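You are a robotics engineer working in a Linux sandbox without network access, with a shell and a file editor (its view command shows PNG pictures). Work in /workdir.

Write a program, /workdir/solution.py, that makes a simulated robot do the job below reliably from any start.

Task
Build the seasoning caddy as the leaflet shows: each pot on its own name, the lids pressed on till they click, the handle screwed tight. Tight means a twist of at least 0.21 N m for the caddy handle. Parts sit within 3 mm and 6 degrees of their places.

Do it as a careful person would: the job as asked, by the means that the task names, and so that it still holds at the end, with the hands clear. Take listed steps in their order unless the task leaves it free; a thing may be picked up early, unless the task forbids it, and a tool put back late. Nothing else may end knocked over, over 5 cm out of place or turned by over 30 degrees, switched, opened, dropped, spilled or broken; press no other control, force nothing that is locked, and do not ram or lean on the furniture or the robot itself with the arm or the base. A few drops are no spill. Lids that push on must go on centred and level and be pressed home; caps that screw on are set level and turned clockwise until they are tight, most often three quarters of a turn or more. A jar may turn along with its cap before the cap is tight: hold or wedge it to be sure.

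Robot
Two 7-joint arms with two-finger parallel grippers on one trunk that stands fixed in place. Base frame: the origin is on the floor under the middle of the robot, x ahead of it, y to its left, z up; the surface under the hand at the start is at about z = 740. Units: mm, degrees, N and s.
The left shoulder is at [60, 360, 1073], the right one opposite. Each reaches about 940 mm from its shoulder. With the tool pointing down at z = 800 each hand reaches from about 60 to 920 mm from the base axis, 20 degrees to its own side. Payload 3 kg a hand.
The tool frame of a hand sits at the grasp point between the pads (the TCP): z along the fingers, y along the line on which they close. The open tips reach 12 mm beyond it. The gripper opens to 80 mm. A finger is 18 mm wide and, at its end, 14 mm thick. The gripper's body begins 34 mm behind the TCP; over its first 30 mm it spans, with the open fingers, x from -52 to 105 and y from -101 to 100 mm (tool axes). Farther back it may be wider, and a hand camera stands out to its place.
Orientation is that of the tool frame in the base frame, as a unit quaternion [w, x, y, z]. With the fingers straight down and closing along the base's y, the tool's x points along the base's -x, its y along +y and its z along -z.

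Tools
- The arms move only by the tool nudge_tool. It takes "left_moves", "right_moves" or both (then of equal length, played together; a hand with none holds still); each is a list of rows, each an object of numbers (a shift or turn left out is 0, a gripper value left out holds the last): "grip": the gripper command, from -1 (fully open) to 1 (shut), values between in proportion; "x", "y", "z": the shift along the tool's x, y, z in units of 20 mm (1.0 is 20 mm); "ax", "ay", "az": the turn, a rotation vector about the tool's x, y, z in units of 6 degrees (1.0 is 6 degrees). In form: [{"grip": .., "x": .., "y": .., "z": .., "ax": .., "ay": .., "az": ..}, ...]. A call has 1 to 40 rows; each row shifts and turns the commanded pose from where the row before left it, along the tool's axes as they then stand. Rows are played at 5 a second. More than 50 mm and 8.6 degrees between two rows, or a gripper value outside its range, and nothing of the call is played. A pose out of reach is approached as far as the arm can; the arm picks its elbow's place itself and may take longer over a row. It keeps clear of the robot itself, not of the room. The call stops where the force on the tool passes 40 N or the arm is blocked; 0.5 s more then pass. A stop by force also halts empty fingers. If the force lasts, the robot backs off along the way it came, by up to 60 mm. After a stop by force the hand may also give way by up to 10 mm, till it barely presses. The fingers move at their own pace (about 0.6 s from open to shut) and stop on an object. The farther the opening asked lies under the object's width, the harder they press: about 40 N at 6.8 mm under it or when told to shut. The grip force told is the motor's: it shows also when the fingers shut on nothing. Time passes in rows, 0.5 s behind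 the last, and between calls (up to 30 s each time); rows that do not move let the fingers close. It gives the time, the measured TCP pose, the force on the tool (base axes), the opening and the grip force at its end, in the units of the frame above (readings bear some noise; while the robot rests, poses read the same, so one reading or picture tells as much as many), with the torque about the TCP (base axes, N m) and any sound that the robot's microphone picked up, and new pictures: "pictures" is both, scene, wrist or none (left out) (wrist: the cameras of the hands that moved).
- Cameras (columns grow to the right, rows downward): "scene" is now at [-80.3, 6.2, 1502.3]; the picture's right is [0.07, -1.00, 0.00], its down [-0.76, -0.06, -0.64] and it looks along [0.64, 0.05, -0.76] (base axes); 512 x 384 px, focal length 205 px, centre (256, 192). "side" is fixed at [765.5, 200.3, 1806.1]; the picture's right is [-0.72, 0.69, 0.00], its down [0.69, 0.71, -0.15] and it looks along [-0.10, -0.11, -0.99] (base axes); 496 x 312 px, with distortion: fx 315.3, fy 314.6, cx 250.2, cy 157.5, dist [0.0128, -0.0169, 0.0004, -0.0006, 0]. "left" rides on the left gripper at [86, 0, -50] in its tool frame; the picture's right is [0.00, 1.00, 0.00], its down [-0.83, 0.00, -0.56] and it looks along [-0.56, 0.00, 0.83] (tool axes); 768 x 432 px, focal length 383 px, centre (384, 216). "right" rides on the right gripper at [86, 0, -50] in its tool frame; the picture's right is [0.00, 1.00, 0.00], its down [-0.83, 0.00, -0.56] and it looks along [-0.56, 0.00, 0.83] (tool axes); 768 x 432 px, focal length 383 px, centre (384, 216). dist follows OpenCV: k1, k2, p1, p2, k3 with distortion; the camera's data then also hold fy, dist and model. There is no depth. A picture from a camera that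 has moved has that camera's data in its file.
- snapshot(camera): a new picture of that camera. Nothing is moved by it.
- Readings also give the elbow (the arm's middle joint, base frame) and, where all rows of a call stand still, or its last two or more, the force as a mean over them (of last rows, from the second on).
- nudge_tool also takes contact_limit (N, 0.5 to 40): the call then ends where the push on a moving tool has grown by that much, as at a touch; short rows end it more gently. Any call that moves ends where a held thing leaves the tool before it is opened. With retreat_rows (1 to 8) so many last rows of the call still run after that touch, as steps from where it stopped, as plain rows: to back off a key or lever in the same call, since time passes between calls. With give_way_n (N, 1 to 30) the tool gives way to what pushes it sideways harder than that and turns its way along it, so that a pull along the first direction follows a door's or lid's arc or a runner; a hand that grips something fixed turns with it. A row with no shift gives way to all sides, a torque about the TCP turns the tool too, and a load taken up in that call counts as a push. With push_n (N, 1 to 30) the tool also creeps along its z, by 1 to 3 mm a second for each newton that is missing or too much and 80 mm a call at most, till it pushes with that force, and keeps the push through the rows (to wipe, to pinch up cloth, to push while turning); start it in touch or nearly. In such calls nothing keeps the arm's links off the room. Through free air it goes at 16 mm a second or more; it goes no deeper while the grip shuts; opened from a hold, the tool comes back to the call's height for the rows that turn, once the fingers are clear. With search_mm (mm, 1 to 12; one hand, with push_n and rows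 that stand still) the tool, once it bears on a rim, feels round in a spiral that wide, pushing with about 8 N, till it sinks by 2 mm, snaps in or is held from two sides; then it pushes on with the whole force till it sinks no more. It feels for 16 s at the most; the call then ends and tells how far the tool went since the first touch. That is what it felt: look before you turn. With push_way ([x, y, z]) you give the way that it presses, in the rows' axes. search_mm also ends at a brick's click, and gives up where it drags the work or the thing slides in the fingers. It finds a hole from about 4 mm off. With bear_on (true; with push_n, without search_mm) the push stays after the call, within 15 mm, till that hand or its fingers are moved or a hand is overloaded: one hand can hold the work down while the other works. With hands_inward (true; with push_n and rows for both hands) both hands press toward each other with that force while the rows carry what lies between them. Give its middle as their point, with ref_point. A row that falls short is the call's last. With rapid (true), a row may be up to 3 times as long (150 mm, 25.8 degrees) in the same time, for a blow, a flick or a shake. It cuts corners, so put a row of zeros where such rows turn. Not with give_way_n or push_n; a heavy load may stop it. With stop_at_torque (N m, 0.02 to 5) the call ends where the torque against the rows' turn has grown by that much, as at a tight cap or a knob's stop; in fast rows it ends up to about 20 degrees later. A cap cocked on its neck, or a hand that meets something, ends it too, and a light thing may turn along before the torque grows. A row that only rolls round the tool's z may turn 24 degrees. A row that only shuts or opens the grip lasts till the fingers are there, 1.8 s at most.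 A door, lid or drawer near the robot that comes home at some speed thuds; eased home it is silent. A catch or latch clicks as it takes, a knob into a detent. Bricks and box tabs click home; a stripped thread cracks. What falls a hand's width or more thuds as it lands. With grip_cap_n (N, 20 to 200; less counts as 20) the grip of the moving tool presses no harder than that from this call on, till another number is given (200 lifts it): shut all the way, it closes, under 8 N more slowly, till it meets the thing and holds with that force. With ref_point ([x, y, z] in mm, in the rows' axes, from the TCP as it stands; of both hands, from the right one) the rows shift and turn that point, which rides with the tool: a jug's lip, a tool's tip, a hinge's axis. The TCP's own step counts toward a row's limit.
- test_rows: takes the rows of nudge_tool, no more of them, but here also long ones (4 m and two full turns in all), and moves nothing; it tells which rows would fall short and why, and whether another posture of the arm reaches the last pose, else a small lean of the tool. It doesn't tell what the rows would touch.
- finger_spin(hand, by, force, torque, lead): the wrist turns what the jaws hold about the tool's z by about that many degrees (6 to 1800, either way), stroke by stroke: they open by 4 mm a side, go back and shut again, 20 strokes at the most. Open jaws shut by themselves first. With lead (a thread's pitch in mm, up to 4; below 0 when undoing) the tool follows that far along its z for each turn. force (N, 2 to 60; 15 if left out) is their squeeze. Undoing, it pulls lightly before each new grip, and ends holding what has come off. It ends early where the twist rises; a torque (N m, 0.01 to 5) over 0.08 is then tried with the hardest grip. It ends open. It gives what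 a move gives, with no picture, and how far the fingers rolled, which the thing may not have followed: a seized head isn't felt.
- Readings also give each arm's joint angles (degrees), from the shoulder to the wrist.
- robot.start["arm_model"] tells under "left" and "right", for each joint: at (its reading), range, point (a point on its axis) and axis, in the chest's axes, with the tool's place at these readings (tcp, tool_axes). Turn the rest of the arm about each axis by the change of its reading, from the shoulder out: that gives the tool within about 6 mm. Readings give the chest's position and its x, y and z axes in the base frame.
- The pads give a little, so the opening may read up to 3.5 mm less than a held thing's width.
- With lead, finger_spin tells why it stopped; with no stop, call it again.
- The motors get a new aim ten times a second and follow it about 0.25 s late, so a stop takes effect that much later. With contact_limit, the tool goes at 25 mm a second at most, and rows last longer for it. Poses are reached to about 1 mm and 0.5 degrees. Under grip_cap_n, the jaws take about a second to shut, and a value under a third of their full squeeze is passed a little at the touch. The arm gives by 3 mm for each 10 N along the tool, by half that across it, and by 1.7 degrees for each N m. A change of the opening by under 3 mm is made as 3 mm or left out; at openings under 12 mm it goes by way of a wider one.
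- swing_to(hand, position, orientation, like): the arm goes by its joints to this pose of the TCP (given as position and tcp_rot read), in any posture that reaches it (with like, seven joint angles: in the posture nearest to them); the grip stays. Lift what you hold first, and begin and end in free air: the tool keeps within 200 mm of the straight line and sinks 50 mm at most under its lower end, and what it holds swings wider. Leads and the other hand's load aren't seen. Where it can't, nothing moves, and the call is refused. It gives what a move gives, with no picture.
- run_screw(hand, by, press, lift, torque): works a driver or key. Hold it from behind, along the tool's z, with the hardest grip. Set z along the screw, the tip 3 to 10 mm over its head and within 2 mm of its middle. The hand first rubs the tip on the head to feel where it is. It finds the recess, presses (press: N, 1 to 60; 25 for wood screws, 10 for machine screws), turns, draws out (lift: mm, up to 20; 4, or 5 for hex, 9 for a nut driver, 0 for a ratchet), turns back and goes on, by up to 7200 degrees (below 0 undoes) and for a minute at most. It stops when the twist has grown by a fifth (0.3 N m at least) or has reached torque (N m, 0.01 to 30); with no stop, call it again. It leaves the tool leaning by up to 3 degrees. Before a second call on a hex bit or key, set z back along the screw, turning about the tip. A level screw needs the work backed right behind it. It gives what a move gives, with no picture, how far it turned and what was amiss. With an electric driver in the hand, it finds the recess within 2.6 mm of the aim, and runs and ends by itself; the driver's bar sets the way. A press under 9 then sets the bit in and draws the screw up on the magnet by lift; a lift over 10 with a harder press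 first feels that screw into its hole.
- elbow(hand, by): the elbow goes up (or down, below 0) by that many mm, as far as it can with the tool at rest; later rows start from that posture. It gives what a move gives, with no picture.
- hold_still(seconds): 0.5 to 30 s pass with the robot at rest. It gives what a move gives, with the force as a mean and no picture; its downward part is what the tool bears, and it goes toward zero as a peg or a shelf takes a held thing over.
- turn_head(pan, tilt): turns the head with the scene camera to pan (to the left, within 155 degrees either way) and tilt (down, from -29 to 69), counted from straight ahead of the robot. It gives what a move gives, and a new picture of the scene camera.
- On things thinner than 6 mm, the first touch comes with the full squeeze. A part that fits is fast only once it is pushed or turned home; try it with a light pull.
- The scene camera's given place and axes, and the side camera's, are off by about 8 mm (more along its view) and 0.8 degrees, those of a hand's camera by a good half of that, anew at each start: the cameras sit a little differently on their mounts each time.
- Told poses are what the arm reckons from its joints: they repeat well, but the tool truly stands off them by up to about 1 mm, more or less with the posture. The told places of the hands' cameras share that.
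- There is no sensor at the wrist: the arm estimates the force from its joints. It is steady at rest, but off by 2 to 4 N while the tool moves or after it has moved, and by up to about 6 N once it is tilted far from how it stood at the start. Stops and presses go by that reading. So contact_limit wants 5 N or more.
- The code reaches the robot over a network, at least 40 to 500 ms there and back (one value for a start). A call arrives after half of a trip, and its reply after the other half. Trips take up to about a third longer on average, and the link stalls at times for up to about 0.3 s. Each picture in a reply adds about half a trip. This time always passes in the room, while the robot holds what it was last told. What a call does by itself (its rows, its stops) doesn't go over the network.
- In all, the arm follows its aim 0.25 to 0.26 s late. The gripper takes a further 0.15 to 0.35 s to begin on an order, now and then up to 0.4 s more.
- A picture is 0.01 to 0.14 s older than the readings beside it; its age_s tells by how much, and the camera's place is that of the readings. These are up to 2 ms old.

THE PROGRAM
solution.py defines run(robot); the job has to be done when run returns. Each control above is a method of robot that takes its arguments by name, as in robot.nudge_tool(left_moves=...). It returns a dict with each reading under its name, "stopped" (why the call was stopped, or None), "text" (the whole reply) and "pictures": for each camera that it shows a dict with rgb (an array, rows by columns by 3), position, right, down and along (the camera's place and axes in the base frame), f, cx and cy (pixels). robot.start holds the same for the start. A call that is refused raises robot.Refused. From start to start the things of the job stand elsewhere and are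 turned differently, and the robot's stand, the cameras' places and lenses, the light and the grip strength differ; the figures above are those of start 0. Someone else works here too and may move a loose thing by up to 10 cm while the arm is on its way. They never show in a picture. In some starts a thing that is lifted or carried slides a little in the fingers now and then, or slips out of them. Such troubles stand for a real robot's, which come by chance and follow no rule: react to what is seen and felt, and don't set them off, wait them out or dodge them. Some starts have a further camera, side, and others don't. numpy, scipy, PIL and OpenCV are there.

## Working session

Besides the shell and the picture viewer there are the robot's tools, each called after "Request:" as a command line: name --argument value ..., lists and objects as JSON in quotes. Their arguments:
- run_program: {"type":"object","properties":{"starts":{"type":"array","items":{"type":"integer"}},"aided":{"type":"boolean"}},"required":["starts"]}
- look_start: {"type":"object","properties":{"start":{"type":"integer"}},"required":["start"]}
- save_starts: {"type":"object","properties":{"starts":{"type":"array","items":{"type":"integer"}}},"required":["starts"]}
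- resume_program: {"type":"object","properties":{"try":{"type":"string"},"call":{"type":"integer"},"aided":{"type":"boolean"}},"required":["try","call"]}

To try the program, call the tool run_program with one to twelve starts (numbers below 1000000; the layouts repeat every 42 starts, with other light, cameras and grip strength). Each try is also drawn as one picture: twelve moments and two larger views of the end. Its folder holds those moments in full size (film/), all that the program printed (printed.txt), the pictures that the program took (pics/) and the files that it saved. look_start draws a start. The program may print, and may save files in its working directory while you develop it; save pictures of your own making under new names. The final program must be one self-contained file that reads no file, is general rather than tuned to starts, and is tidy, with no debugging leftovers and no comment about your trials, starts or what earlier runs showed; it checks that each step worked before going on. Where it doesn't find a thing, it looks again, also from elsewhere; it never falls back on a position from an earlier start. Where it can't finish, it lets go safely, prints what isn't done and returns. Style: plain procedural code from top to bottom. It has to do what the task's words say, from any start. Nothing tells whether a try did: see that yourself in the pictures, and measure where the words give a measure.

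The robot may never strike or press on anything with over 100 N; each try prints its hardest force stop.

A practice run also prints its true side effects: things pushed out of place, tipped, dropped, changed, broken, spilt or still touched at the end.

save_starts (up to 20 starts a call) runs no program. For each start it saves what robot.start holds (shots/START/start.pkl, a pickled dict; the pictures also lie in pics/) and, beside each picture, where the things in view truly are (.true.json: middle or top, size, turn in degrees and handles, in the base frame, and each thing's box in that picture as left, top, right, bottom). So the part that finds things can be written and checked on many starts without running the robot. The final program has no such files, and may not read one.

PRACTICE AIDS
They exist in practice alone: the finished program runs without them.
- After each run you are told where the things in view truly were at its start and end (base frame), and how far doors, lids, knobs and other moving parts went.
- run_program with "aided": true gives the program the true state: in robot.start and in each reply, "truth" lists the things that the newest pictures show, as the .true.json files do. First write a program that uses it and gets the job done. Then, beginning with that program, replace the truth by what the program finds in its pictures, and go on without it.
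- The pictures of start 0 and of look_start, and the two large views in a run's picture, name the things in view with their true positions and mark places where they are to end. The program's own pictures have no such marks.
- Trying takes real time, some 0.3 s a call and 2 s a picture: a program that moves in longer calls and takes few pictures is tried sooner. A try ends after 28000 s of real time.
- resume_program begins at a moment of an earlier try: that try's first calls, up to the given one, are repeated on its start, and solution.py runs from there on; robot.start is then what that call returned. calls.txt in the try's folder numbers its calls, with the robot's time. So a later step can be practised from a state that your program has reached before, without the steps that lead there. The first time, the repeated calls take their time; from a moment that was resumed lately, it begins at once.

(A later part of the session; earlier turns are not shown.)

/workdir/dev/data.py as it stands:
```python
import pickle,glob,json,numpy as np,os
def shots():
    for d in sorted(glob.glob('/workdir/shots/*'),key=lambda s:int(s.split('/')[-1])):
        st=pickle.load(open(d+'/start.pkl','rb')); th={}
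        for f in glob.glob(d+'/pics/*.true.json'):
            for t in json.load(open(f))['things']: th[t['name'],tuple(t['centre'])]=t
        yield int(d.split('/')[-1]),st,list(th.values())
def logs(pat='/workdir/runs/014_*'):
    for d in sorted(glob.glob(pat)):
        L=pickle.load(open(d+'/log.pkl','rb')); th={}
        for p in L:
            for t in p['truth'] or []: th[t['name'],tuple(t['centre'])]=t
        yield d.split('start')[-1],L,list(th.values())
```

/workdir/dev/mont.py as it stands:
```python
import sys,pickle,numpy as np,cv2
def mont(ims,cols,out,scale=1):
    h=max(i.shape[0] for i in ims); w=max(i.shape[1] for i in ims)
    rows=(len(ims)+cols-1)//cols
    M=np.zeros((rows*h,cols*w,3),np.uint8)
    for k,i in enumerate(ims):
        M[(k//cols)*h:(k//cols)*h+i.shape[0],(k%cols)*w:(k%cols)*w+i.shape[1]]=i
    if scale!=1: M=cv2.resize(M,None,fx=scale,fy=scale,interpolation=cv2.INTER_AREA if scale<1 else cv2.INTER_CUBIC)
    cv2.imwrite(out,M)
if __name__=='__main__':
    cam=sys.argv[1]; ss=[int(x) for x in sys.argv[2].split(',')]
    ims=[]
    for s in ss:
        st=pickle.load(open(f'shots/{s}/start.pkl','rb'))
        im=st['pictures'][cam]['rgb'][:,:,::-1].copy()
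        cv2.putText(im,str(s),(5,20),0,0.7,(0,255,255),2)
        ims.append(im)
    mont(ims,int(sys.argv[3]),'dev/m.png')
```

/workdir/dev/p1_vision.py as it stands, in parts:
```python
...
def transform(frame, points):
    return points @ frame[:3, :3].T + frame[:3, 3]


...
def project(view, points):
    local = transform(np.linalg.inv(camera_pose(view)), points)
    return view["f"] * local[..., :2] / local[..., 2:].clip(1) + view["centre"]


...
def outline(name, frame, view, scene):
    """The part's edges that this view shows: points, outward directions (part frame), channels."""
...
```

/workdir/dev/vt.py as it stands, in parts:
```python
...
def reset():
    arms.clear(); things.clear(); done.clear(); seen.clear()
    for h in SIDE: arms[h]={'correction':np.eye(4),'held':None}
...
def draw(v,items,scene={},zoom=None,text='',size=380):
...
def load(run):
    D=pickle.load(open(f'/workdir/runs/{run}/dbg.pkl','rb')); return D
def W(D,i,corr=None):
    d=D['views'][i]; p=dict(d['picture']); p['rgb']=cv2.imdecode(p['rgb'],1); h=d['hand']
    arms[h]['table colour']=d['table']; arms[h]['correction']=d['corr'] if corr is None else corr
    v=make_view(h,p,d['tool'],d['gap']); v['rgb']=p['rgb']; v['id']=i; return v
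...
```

View /workdir/runs/021_start2/film.png

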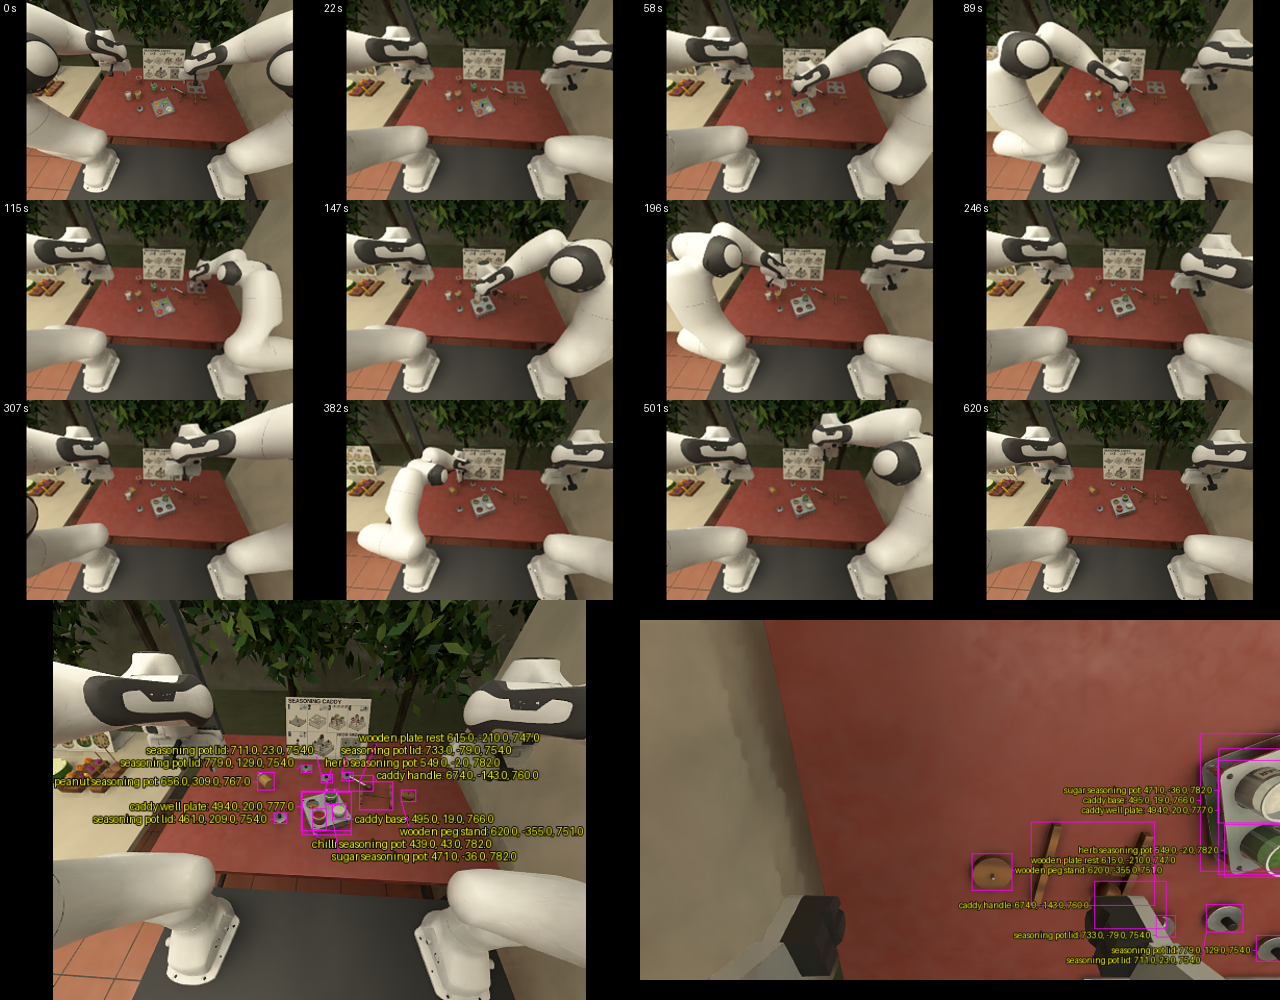

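```bash
cd /workdir/dev; cat > t6.py <<'E'
exec(open('vt.py').read()); reset()
ims=[]
for run,nm in (('021_start2','peanut'),('021_start36','sugar')):
    D=load(run); n=len(D['views'])
    for i in range(n-8,n):
        v=W(D,i); t=[t for t in D['views'][i]['truth'] if nm in t['name']]
        if not t: continue
        p=project(v,np.array(t[0]['centre'])); 
        if not (40<p[0]<728 and 30<p[1]<400): continue
        M=np.array([[-3.,0,180+3*p[0]],[0,-3.,150+3*p[1]]]); im=cv2.warpAffine(v['rgb'][:,:,::-1].copy(),M,(360,300),flags=cv2.INTER_CUBIC)
        cv2.putText(im,f"{i} y{t[0]['yaw']} t{t[0]['tilt']}",(3,14),0,.45,(0,255,255),1); ims.append(im)
mont(ims[:8],4,'m.png')
E
python3 t6.py
```

```text
(no output)
```

View /workdir/dev/m.png

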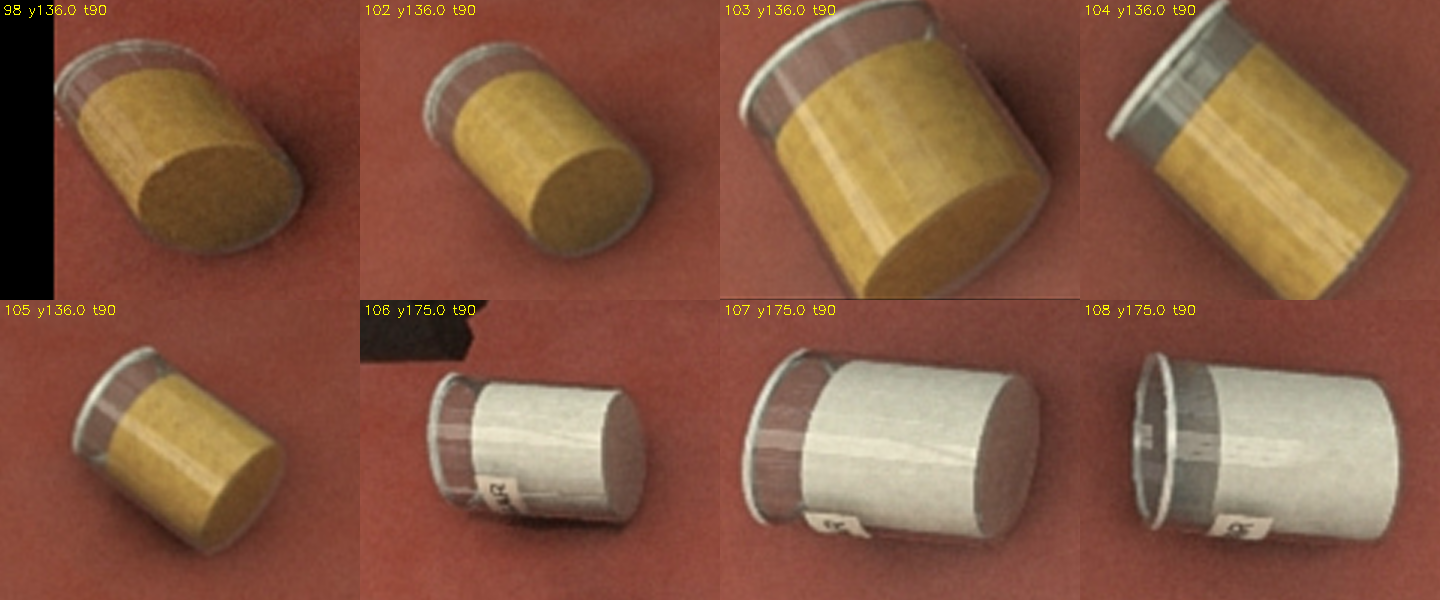

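```bash
cd /workdir/runs; awk '/> fit_part handle/{f=1} f' 021_start7/trace.txt | grep -v "r 1 -0.1\|r 1 1.0 {\|l 1 -0.1\|l 1 1.0 {" | cut -c1-175 | head -90
```

```text
   621  > fit_part handle
   621   > pass_on handle ((11.46 left (40 10 30) -90 180.00 <[ 521. -141.  752.] y135.0 t87.7> 180.00) (14.87 left (40 10 30) 90 360.00 <[ 521. -141.  752.] y135.0 t87.7> 360
   621    > pick handle (11.46 left (40 10 30) -90 180.00 <[ 521. -141.  752.] y135.0 t87.7> 180.00)
   632       . l 1 0.25 {'grip_cap_n': 200} [ 365.1  335.1 1074.7] F [0.7, -1.0, 0.4] M 0.16 gap 30.4 0.1  
   643      measure  handle #60 q0.86 step [-0.6  5.1 -2.8  3.1  0.6 -0. ] at [ 649.6 -150.   754.3] tilt 87.1 truth-est [1.4 1.  0.7] tilt 88
   647         . l 1  {'hand': 'left'} [622.3 -81.6 990.4] F [-2.8, -1.2, 1.2] M 0.08 gap 30.4 0.0  
   647      < swing left = None
   650     < locate left = True
   657       . l 15  {'contact_limit': 7} [ 630.7 -154.4  763.9] F [0.2, -2.3, 3.8] M -0.02 gap 30.4 0.1  
   659       . l 9  {'contact_limit': 5} [ 630.6 -154.1  753.8] F [-0.5, -4.1, 4.1] M 0.09 gap 30.4 0.0  
   661       . l 1 1.0  [ 630.6 -154.1  754. ] F [-0.5, -3.8, 4.0] M 0.1 gap 8.7 32.2  
   663    < pick = True
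   663    > set_down left <[ 521. -141.  752.] y135.0 t87.7> 180.00
   676       . l 11  {'contact_limit': 6} [ 492.9 -113.1  753.8] F [-1.0, -2.1, 3.6] M 0.13 gap 8.7 31.9 touch 
   678       . l 1 0.65  [ 492.9 -113.2  754.7] F [-1.3, -2.2, 3.2] M 0.13 gap 14.1 0.1  
   679       . l 1 -0.25  [ 492.9 -113.2  754.7] F [-1.3, -2.1, 3.3] M 0.11 gap 49.8 0.0  
   681    < set_down = True
   681   < pass_on = True
   681  < fit_part = True
   681  > fit_part handle
   681   > pass_on handle ((91.65 right (60 10 30) -78 192.00 <[520. -80. 740.] y0.0 t0.0> 90) (91.99 right (60 10 30) -78 192.00 <[520. -80. 740.] y0.0 t0.0> 105) (92.92 righ
   681    > pick handle (91.65 right (60 10 30) -78 192.00 <[520. -80. 740.] y0.0 t0.0> 90)
   689       . r 1 0.25 {'grip_cap_n': 200} [ 400.5 -400.2 1075.4] F [-0.7, 1.0, 1.0] M 0.15 gap 30.4 0.1  
   702      measure  handle #62 q0.90 step [-0.4  0.5  1.2 -0.6  0.5 -0. ] at [479.6 -98.  754.2] tilt 87.4 truth-est [-0.6  0.  -0.2] tilt 88
   705     < locate right = True
   712       . r 15  {'contact_limit': 7} [477.1 -96.7 768. ] F [1.6, 2.2, 0.6] M 0.02 gap 30.4 0.2  
   715       . r 11  {'contact_limit': 5} [477.8 -96.8 759.4] F [0.7, 2.4, 0.9] M 0.12 gap 30.4 0.0 touch 
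   718       . r 1 1.0  [478.  -97.1 760.3] F [0.8, 2.3, 0.2] M 0.11 gap 8.7 32.3  
   720    < pick = True
   720    > set_down right <[520. -80. 740.] y0.0 t0.0> 90
   727        . r 1  {'hand': 'right'} [521.4 -74.  990.8] F [-1.6, 2.4, 0.1] M 0.22 gap 8.7 31.6  
   727     < swing right = None
   735       . r 11  {'contact_limit': 6} [521.2 -74.2 799.2] F [-1.4, 2.5, 1.4] M 0.25 gap 8.7 31.4 touch 
   738       . r 1 0.65  [521.4 -74.1 800.1] F [-1.3, 2.4, 0.6] M 0.25 gap 14.1 0.0  
   739       . r 1 -0.25  [521.4 -74.1 800.1] F [-1.2, 2.4, 0.6] M 0.24 gap 49.8 0.1  
   741    < set_down = True
   741   < pass_on = True
   741  < fit_part = True
   741  > fit_part handle
   741   > pick handle (0.25 left (103 31 48) 0 315 <[721.   18.9 779. ] y-78.2 t0.0> 45)
   748        . r 1  {'hand': 'right'} [521.1 -74.4 990.8] F [0.1, -0.1, 0.7] M 0.06 gap 49.8 0.1  
   748     < swing right = None
   755        . l 1  {'hand': 'left'} [ 400.   400.4 1075.1] F [-1.3, -1.4, 4.5] M 0.17 gap 46.7 0.0  
   755     < swing left = None
   761     measure  handle #64 q0.95 step [ 2.   0.3 -1.3  0.  -0.1 -0. ] at [521.6 -81.1 797.2] tilt 0.1 truth-est [-0.6  1.1  0.8] tilt 0
   763    < locate left = True
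   768      . l 14  {'contact_limit': 7} [521.5 -81.2 850.6] F [0.2, -1.6, 3.6] M 0.17 gap 46.7 0.0  
   770      . l 8  {'contact_limit': 5} [522.2 -81.9 841.1] F [-1.5, -2.3, 4.3] M 0.08 gap 46.7 0.1  
   772      . l 1 1.0  [522.2 -81.8 841.1] F [-1.2, -2.4, 4.5] M 0.1 gap 31.2 32.5  
   774    inhand truth-model (tool axes) [ 1.8 -0.5 -1.8] tilt 1
   774    measure HELD handle #65 q0.93 step [-0.8 -0.   1.5  0.6 -1.5 -0. ] at [519.5 -80.8 823.6] tilt 1.8 truth-est [ 0.5 -0.2  0.4] tilt 1
   774   < pick = True
   774   > insert left handle 45
   779    inhand truth-model (tool axes) [-0.3  0.5  0. ] tilt 1
   779    measure HELD handle #66 q0.81 step [ 1.8 -0.4 -2.7 -0.1  0.7 -0. ] at [722.4  18.1 909.3] tilt 0.5 truth-est [-1.4  1.9  2.7] tilt 1
   779    measure  plate #66 q0.96 step [ 1.9  0.3 -0.   0.   0.  -0.4] at [721.6  17.1 777.5] tilt 0.0 truth-est [-0.6  0.9 -0.5] tilt 0
   787       . l 11  {'contact_limit': 6} [722.5  17.9 883.8] F [-0.1, -1.7, 5.9] M 0.2 gap 31.2 31.6 touch 
   787    < lower left = 1.21
   787   < insert = True
   787   > screw_tight left
   806       . l 29  {'stop_at_torque': 0.25} [721.1  19.4 882.4] F [-3.2, 0.9, 2.2] M 0.17 gap 31.2 18.7  
   806    < stroke left = (169.58 False)
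   827       . l 29  {'stop_at_torque': 0.25} [721.6  19.6 882.2] F [-3.4, 3.3, 2.9] M 0.04 gap 31.5 21.4  
   827    < stroke left = (170.00 False)
   845       . l 29  {'stop_at_torque': 0.25} [722.   19.9 881.3] F [-4.9, 4.0, 1.9] M 0.2 gap 31.2 19.1  
   845    < stroke left = (170.00 False)
   863       . l 29  {'stop_at_torque': 0.25} [722.   19.5 881.5] F [-0.9, -0.2, 3.5] M 0.06 gap 31.5 21.8  
   863    < stroke left = (169.68 False)
   881       . l 29  {'stop_at_torque': 0.25} [722.1  19.6 880.3] F [-3.9, 4.1, 2.3] M 0.12 gap 31.2 21.4  
   881    < stroke left = (169.84 False)
   904       . l 29  {'stop_at_torque': 0.25} [721.7  18.7 880.1] F [-1.6, 0.5, 3.1] M 0.11 gap 31.2 20.6  
   904    < stroke left = (170.00 False)
   923       . l 29  {'stop_at_torque': 0.25} [722.3  19.7 879.3] F [-4.0, 3.5, 2.3] M 0.06 gap 31.5 21.6  
   923    < stroke left = (170.00 False)
   942       . l 29  {'stop_at_torque': 0.25} [721.8  19.  879.7] F [-3.8, 3.2, 2.6] M 0.15 gap 31.2 21.1  
   942    < stroke left = (170.09 False)
   958       . l 29  {'stop_at_torque': 0.25} [722.6  17.5 879.3] F [1.4, -3.3, 0.3] M -0.01 gap 31.2 18.3 stopped in row 19 (left hand): the torque grew by the amount asked; 
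   958    < stroke left = (99.15 True)
   978       . l 40  {'stop_at_torque': 0.32} [722.4  18.  879.3] F [-1.5, 0.7, 2.1] M 0.23 gap 31.2 20.9  
   980       . l 4  {'stop_at_torque': 0.32} [722.2  18.  879.4] F [0.8, 2.9, 2.1] M 0.23 gap 31.2 21.2  
   980    < stroke left = (29.64 False)
   990       . l 40  {'stop_at_torque': 0.32} [722.   18.3 878.7] F [1.2, -3.0, 2.1] M -0.28 gap 31.5 32.3 stopped in row 3 (left hand): the torque grew by the amount asked; t
   990    < stroke left = (0.87 True)
   994   < screw_tight = True
   995     . l 1 -0.050000000000000044  [721.6  18.3 878.8] F [0.9, -3.9, 3.5] M 0.11 gap 42.6 0.1  
   999    measure  plate #67 q0.96 step [ 0.9  0.4 -0.  -0.   0.  -0. ] at [722.2  16.3 777.5] tilt 0.0 truth-est [-0.2  0.7 -0.5] tilt 0
   999    measure  handle #67 q0.73 step [-0.1  1.1 -3.3  0.4 -0.1 -0. ] at [722.9  16.7 834.2] tilt 0.4 truth-est [-0.9  1.3  2.8] tilt 0
   999   < sits_in_place {} = True
   999  < fit_part = True
```

```bash
cd /workdir/runs; awk '/> fit_part handle/{f=1} f' 021_start23/trace.txt | grep -v " \. " | cut -c1-175 | head -30
```

```text
   523  > fit_part handle
   523   > pass_on handle ((84.49 right (60 10 30) -78 180.00 <[540.   0. 740.] y0.0 t0.0> 105) (84.70 right (60 10 30) -78 180.00 <[540.   0. 740.] y0.0 t0.0> 315) (85.02 rig
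   523    > pick handle (84.49 right (60 10 30) -78 180.00 <[540.   0. 740.] y0.0 t0.0> 105)
   540      measure  handle #61 q0.88 step [-2.  -1.6  0.9 -1.2 -0.  -0. ] at [ 802.6 -275.3  752.3] tilt 87.7 truth-est [-3.6 -0.7  1.7] tilt 87
   542     < locate right = True
   555    < pick = True
   555    > set_down right <[540.   0. 740.] y0.0 t0.0> 105
   565     < swing right = None
   578    < set_down = True
   578   < pass_on = True
   578  < fit_part = True
   578  > fit_part handle
   578   > pick handle (8.46 left (103 31 48) 0 330 <[770.  40. 779.] y-84.6 t0.0> 60)
   584     < swing right = None
   595     measure  handle #63 q0.97 step [-0.4  1.5 -1.1  0.  -0.1 -0. ] at [540.3   1.6 797.4] tilt 0.1 truth-est [-1.3  0.4  0.6] tilt 0
   595    < locate left = True
   608    inhand truth-model (tool axes) [ 1.1 -0.  -1.4] tilt 0
   608    measure HELD handle #64 q0.95 step [ 0.5  0.2  1.   0.1 -1.3  0. ] at [539.3   2.  823.6] tilt 1.4 truth-est [-0.3 -0.   0.4] tilt 0
   608   < pick = True
   608   > insert left handle 60
   612    inhand truth-model (tool axes) [ 0.6 -1.   0.8] tilt 2
   612    measure HELD handle #65 q0.62 step [ 0.6 -0.2 -1.7  0.1  0.4  0. ] at [770.7  38.9 912.1] tilt 0.5 truth-est [-1.7  0.1  0.9] tilt 2
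   612    measure  plate #65 q0.26 step [ 2.5 -5.8 -0.  -0.   0.   0.6] at [764.5  37.  777.5] tilt 0.0 truth-est [37.5  4.  -0.5] tilt 0
   612   < insert = False
   612   > set_down left <[540.4   1.5 738.9] y-30.0 t0.1> 0
   627   < set_down = True
   627  < fit_part = False
   627  > survey
   652   < find_caddy <[770.  40. 740.] y-84.6 t0.0> = (0.90 <[770.   37.5 740. ] y-84.6 t0.0>)
   652   < find_lying_handle {} = (0.69 <[1096.4  226.6  752. ] y-95.0 t87.7>)
```

```bash
cd /workdir/dev; cat > t6.py <<'E'
exec(open('vt.py').read()); reset()
ims=[]
for run,ids in (('021_start7',(64,65,66,67)),('021_start23',(63,64,65))):
    D=load(run)
    for m in D['log']:
        if m['name']=='handle' and m['views'][0] in ids:
            v=W(D,m['views'][0]); T=m['T']
            ims.append(draw(v,[('handle',T,(0,255,0))],{},text=f"{m['views'][0]} q{m['q']:.2f}"))
mont(ims,4,'m.png')
E
python3 t6.py
```

```text
(no output)
```

View /workdir/dev/m.png

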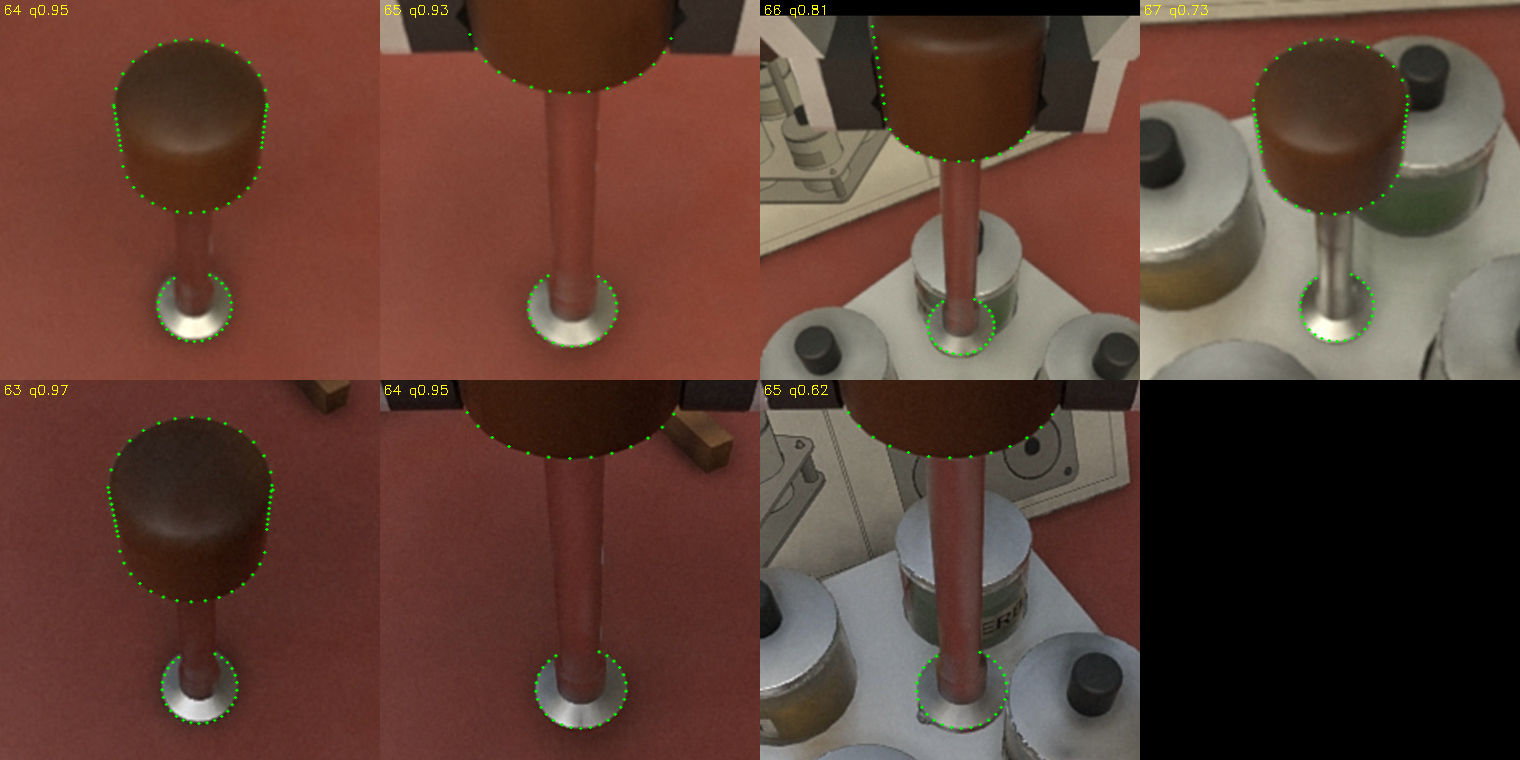

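```bash
cd /workdir/runs; grep -h -A5 -E "inhand.*(-2.9  1.9|-2.3  1.6|-0.3 -0.2  2.3)" 021*/trace.txt | cut -c1-170; echo; grep -h "measure HELD" 021*/trace.txt | awk '{k=$4; if ($5=="pot") k="pot"; for(i=1;i<=NF;i++) if ($i ~ /^q[01]/) printf "%s:%s ", k, substr($i,2)}'; echo; grep -h "lower" 021*/trace.txt | awk '{printf "%s ", $NF}'; echo; grep -h -B1 sits_in 021*/trace.txt | grep measure | cut -c10-130 | awk 'NR%3==0'
```

```text
   176    inhand truth-model (tool axes) [-2.9  1.9  4.2] tilt 3
   176    measure HELD herb pot #22 q0.97 step [ 1.1  0.   0.6  0.  -1.5 -0. ] at [550.9  -3.  867.9] tilt 1.4 truth-est [ 3.1  0.  -4.9] tilt 3
   176    measure  plate #22 q0.90 step [-2.  -2.6 -0.1  0.   0.  -0.1] at [493.1  19.5 777.4] tilt 0.0 truth-est [ 0.9  0.5 -0.4] tilt 0
   184       . l 21  {'contact_limit': 6} [551.2  -3.7 806.7] F [0.2, 0.4, 1.0] M 0.1 gap 53.5 34.3 touch 
   184    < lower left = 6.15
   184   < insert = True
--
   266    inhand truth-model (tool axes) [-0.3 -0.2  2.3] tilt 2
   266    measure HELD chilli pot #35 q0.96 step [ 0.5  0.1  0.5 -0.  -0.7  0. ] at [757.   77.3 868.8] tilt 0.8 truth-est [ 0.  -0.3 -2.8] tilt 2
   266    measure  plate #35 q1.00 step [-0.6  0.1 -0.   0.  -0.   0.1] at [803.4  41.  777.5] tilt 0.0 truth-est [-2.4  0.  -0.5] tilt 0
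   275       . l 21  {'contact_limit': 6} [759.4  77.  806.2] F [-1.4, -0.4, 1.2] M 0.03 gap 53.5 38.1 touch 
   275    < lower left = 3.61
   275   < insert = True
--
   161    inhand truth-model (tool axes) [-2.3  1.6  3.7] tilt 3
   161    measure HELD peanut pot #22 q0.97 step [ 1.7  0.8  0.8 -0.  -1.6  0. ] at [587.4  29.3 868.6] tilt 1.8 truth-est [ 1.6 -0.3 -4.6] tilt 3
   161    measure  plate #22 q0.87 step [ 0.2  0.6 -0.1 -0.   0.  -0.3] at [532.1   7.4 777.4] tilt 0.0 truth-est [-1.1  0.6 -0.4] tilt 0
   170       . l 21  {'contact_limit': 6} [590.3  27.2 806.6] F [-4.2, -0.6, 1.4] M -0.12 gap 52.9 30.5 touch 
   170    < lower left = 6.29
   170   < insert = True

plate:0.86 plate:0.86 pot:0.92 pot:0.97 pot:0.60 pot:0.54 pot:0.54 pot:0.62 pot:0.60 plate:0.84 plate:0.78 pot:0.87 pot:0.91 pot:0.00 pot:0.00 pot:0.00 pot:0.00 pot:0.00 pot:1.00 pot:0.96 lid:1.00 lid:0.81 lid:0.86 lid:0.72 lid:0.83 lid:0.55 lid:0.80 lid:0.68 handle:0.95 handle:0.62 plate:0.75 plate:0.81 pot:0.91 pot:0.97 pot:0.52 pot:0.85 pot:0.60 pot:0.60 pot:0.00 plate:0.78 plate:0.71 pot:0.90 pot:0.56 pot:0.69 pot:0.62 pot:0.62 pot:0.69 pot:0.60 pot:0.62 lid:0.65 lid:0.61 lid:0.86 lid:0.77 lid:0.86 lid:0.81 lid:0.84 lid:0.66 handle:0.93 handle:0.81 
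-0.10 6.15 0.07 1.20 -0.69 0.29 0.35 30.05 30.85 0.05 3.61 -1.30 1.47 1.30 1.21 -1.04 6.29 2.11 1.23 -0.96 -0.44 -0.62 -0.44 -1.22 2.97 -1.20 0.56 1.21 1.21 
 measure  sugar pot #53 q0.91 step [-0.5 -0.4  0.9  0.2 -0.1 -0. ] at [470.3 -35.6 782.9] tilt 0.3 truth-est [ 0.7 -0.4 -
 measure  herb pot #23 q0.67 step [-0.4  0.5  1.1 -0.1  0.  -0. ] at [849.5   3.6 783.1] tilt 0.1 truth-est [-1.5  0.4 -1
 measure  chilli pot #36 q0.88 step [ 0.3  0.6  0.4  0.1 -0.2 -0. ] at [757.8  78.3 782.4] tilt 0.2 truth-est [-1.8  0.7 
 measure  lid 4 #48 q0.77 step [-0.7  2.3 -1.8  0.4  0.  -0. ] at [766.9  -3.3 822.2] tilt 0.4 truth-est [-1.9 -0.7  1.8]
 measure  peanut pot #23 q0.92 step [ 0.  -0.1  1.2  0.2 -0.1 -0. ] at [587.6  28.8 783.2] tilt 0.2 truth-est [-0.6  1.2 
 measure  plate #19 q0.98 step [-0.2  0.  -0.6 -0.1  0.1  0.3] at [720.2  19.5 776.9] tilt 0.1 truth-est [ 0.8 -0.5  0.1]
 measure  sugar pot #31 q0.77 step [ 0.3 -0.8  0.1  0.  -0.1 -0. ] at [686.3 -31.5 782.1] tilt 0.1 truth-est [-0.3 -0.5 -
 measure  lid 2 #43 q0.78 step [ 1.   0.  -1.3  0.3 -0.2 -0. ] at [755.1  66.4 822.7] tilt 0.4 truth-est [-1.1  1.6  1.3]
 measure  handle #67 q0.73 step [-0.1  1.1 -3.3  0.4 -0.1 -0. ] at [722.9  16.7 834.2] tilt 0.4 truth-est [-0.9  1.3  2.8
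```

```bash
cd /workdir/runs; grep -h -B4 -E "inhand.*(-2.9  1.9|-2.3  1.6|-0.3 -0.2  2.3)" 021*/trace.txt | cut -c1-170;  cd ../dev; cat > t6.py <<'E'
exec(open('vt.py').read()); reset()
ims=[]
for run,ids in (('021_start2',(21,22,25)),('021_start23',(21,35)),('021_start7',(21,))):
    D=load(run)
    for m in D['log']:
        if m['held'] and m['views'][0] in ids:
            v=W(D,m['views'][0]); T=m['T']; im=v['rgb'][:,:,::-1].copy()
            P,o,c=outline(m['name'],T,v,{})
            for q in project(v,transform(T,P)): cv2.circle(im,tuple(q.astype(int)),1,(0,255,0),-1)
            im=im[::-1,::-1][:260,134:634].copy(); cv2.putText(im,f"{m['views'][0]} q{m['q']:.2f}",(3,250),0,.6,(0,255,255),1)
            ims.append(im)
mont(ims,3,'m.png')
E
python3 t6.py
```

```text
   171    inhand truth-model (tool axes) [-0.5 -0.1  0.1] tilt 0
   171    measure HELD herb pot #21 q0.92 step [-0.6 -0.9  3.5  0.1 -2.9 -0. ] at [686.  105.9 803.6] tilt 3.1 truth-est [ 3.   0.1 -3.6] tilt 0
   171   < pick = True
   171   > insert left herb pot 30
   176    inhand truth-model (tool axes) [-2.9  1.9  4.2] tilt 3
--
   262    inhand truth-model (tool axes) [ 1.8 -0.8 -0.2] tilt 0
   262    measure HELD chilli pot #34 q1.00 step [-0.9 -0.3  2.2 -0.  -1.9  0. ] at [607.1  78.6 801.9] tilt 1.9 truth-est [-0.1 -0.6 -1.9] tilt 0
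   262   < pick = True
   262   > insert left chilli pot 45
   266    inhand truth-model (tool axes) [-0.3 -0.2  2.3] tilt 2
--
   156    inhand truth-model (tool axes) [0.6 0.5 0.5] tilt 0
   156    measure HELD peanut pot #21 q0.91 step [-1.1 -1.4  3.2 -0.  -2.8  0. ] at [719.4 237.8 803.6] tilt 2.8 truth-est [ 2.6  1.2 -3.6] tilt 0
   156   < pick = True
   156   > insert left peanut pot 75
   161    inhand truth-model (tool axes) [-2.3  1.6  3.7] tilt 3
```

View /workdir/dev/m.png

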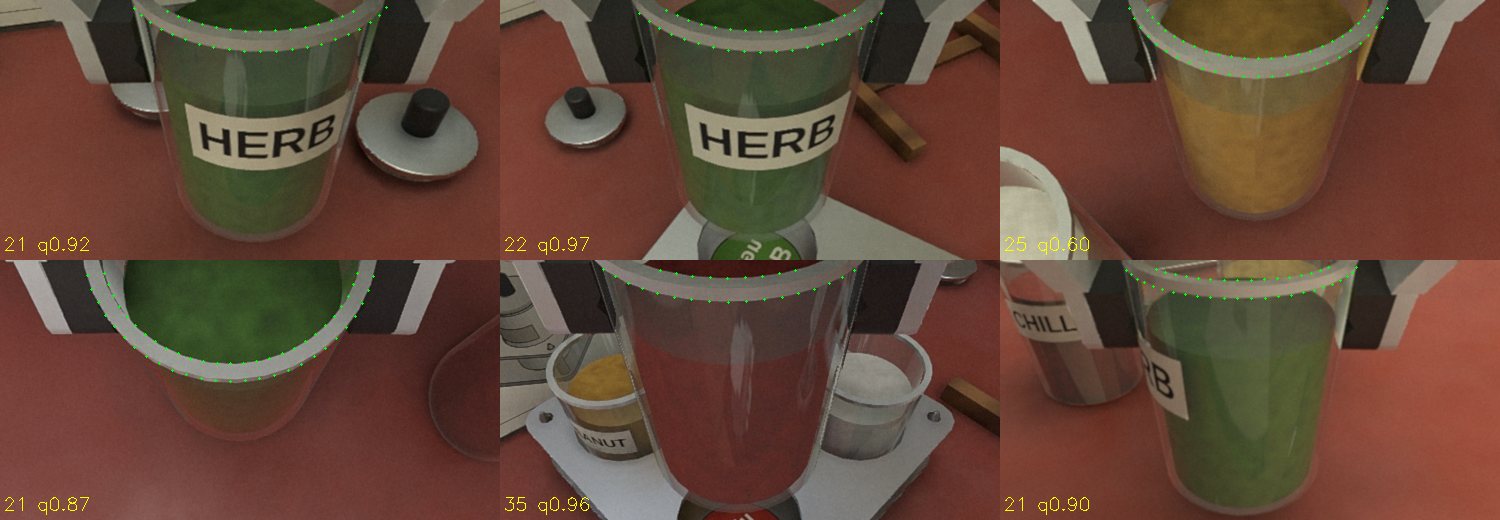

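```bash
cd /workdir/dev; cat > slides.py <<'E'
import sys,glob,pickle,numpy as np
np.set_printoptions(precision=1,suppress=True)
for d in sorted(glob.glob('/workdir/runs/'+sys.argv[1]+'*/dbg.pkl')):
    D=pickle.load(open(d,'rb')); last=None; n=0
    for i,v in enumerate(D['views']):
        if not v['held'] or not v['truth']: last=None; continue
        name=v['held'][0]; k={'plate':'well plate'}.get(name,'lid' if 'lid' in name else name.split()[0])
        c=[t for t in v['truth'] if k in t['name']]
        if not c: continue
        t=min(c,key=lambda t:np.linalg.norm(np.array(t['centre'])-v['tool'][:3,3]))
        p=v['tool'][:3,:3].T@(np.array(t['centre'])-v['tool'][:3,3])
        if last is not None and last[0]==name:
            n+=1
            if abs(p-last[1]).max()>1.7 or abs(t['tilt']-last[2])>=2: print(d.split('/')[-2],i,name,'moved',p-last[1],'tilt',last[2],t['tilt'])
        last=name,p,t['tilt']
    print(d.split('/')[-2],'pairs',n)
E
python3 slides.py 017; python3 slides.py 021;  python3 slides.py 01[56]
```

```text
017_start2 pairs 8
017_start23 18 plate moved [-0.1  1.8 -0.2] tilt 0 0
017_start23 pairs 6
017_start36 pairs 9
017_start7 pairs 9
021_start2 22 herb pot moved [-0.   1.   0.6] tilt 0 3
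021_start2 pairs 4
021_start23 35 chilli pot moved [-0.2  0.4  0.4] tilt 0 2
021_start23 39 lid 1 moved [-0.8 -0.1  0.2] tilt 0 2
021_start23 65 handle moved [ 0.3 -0.8  1.2] tilt 0 2
021_start23 pairs 11
021_start36 22 peanut pot moved [-0.1 -0.3  0.1] tilt 0 3
021_start36 pairs 4
021_start7 30 sugar pot moved [-0.2 -0.1  0.1] tilt 0 2
021_start7 pairs 10
015_start7 pairs 4
```

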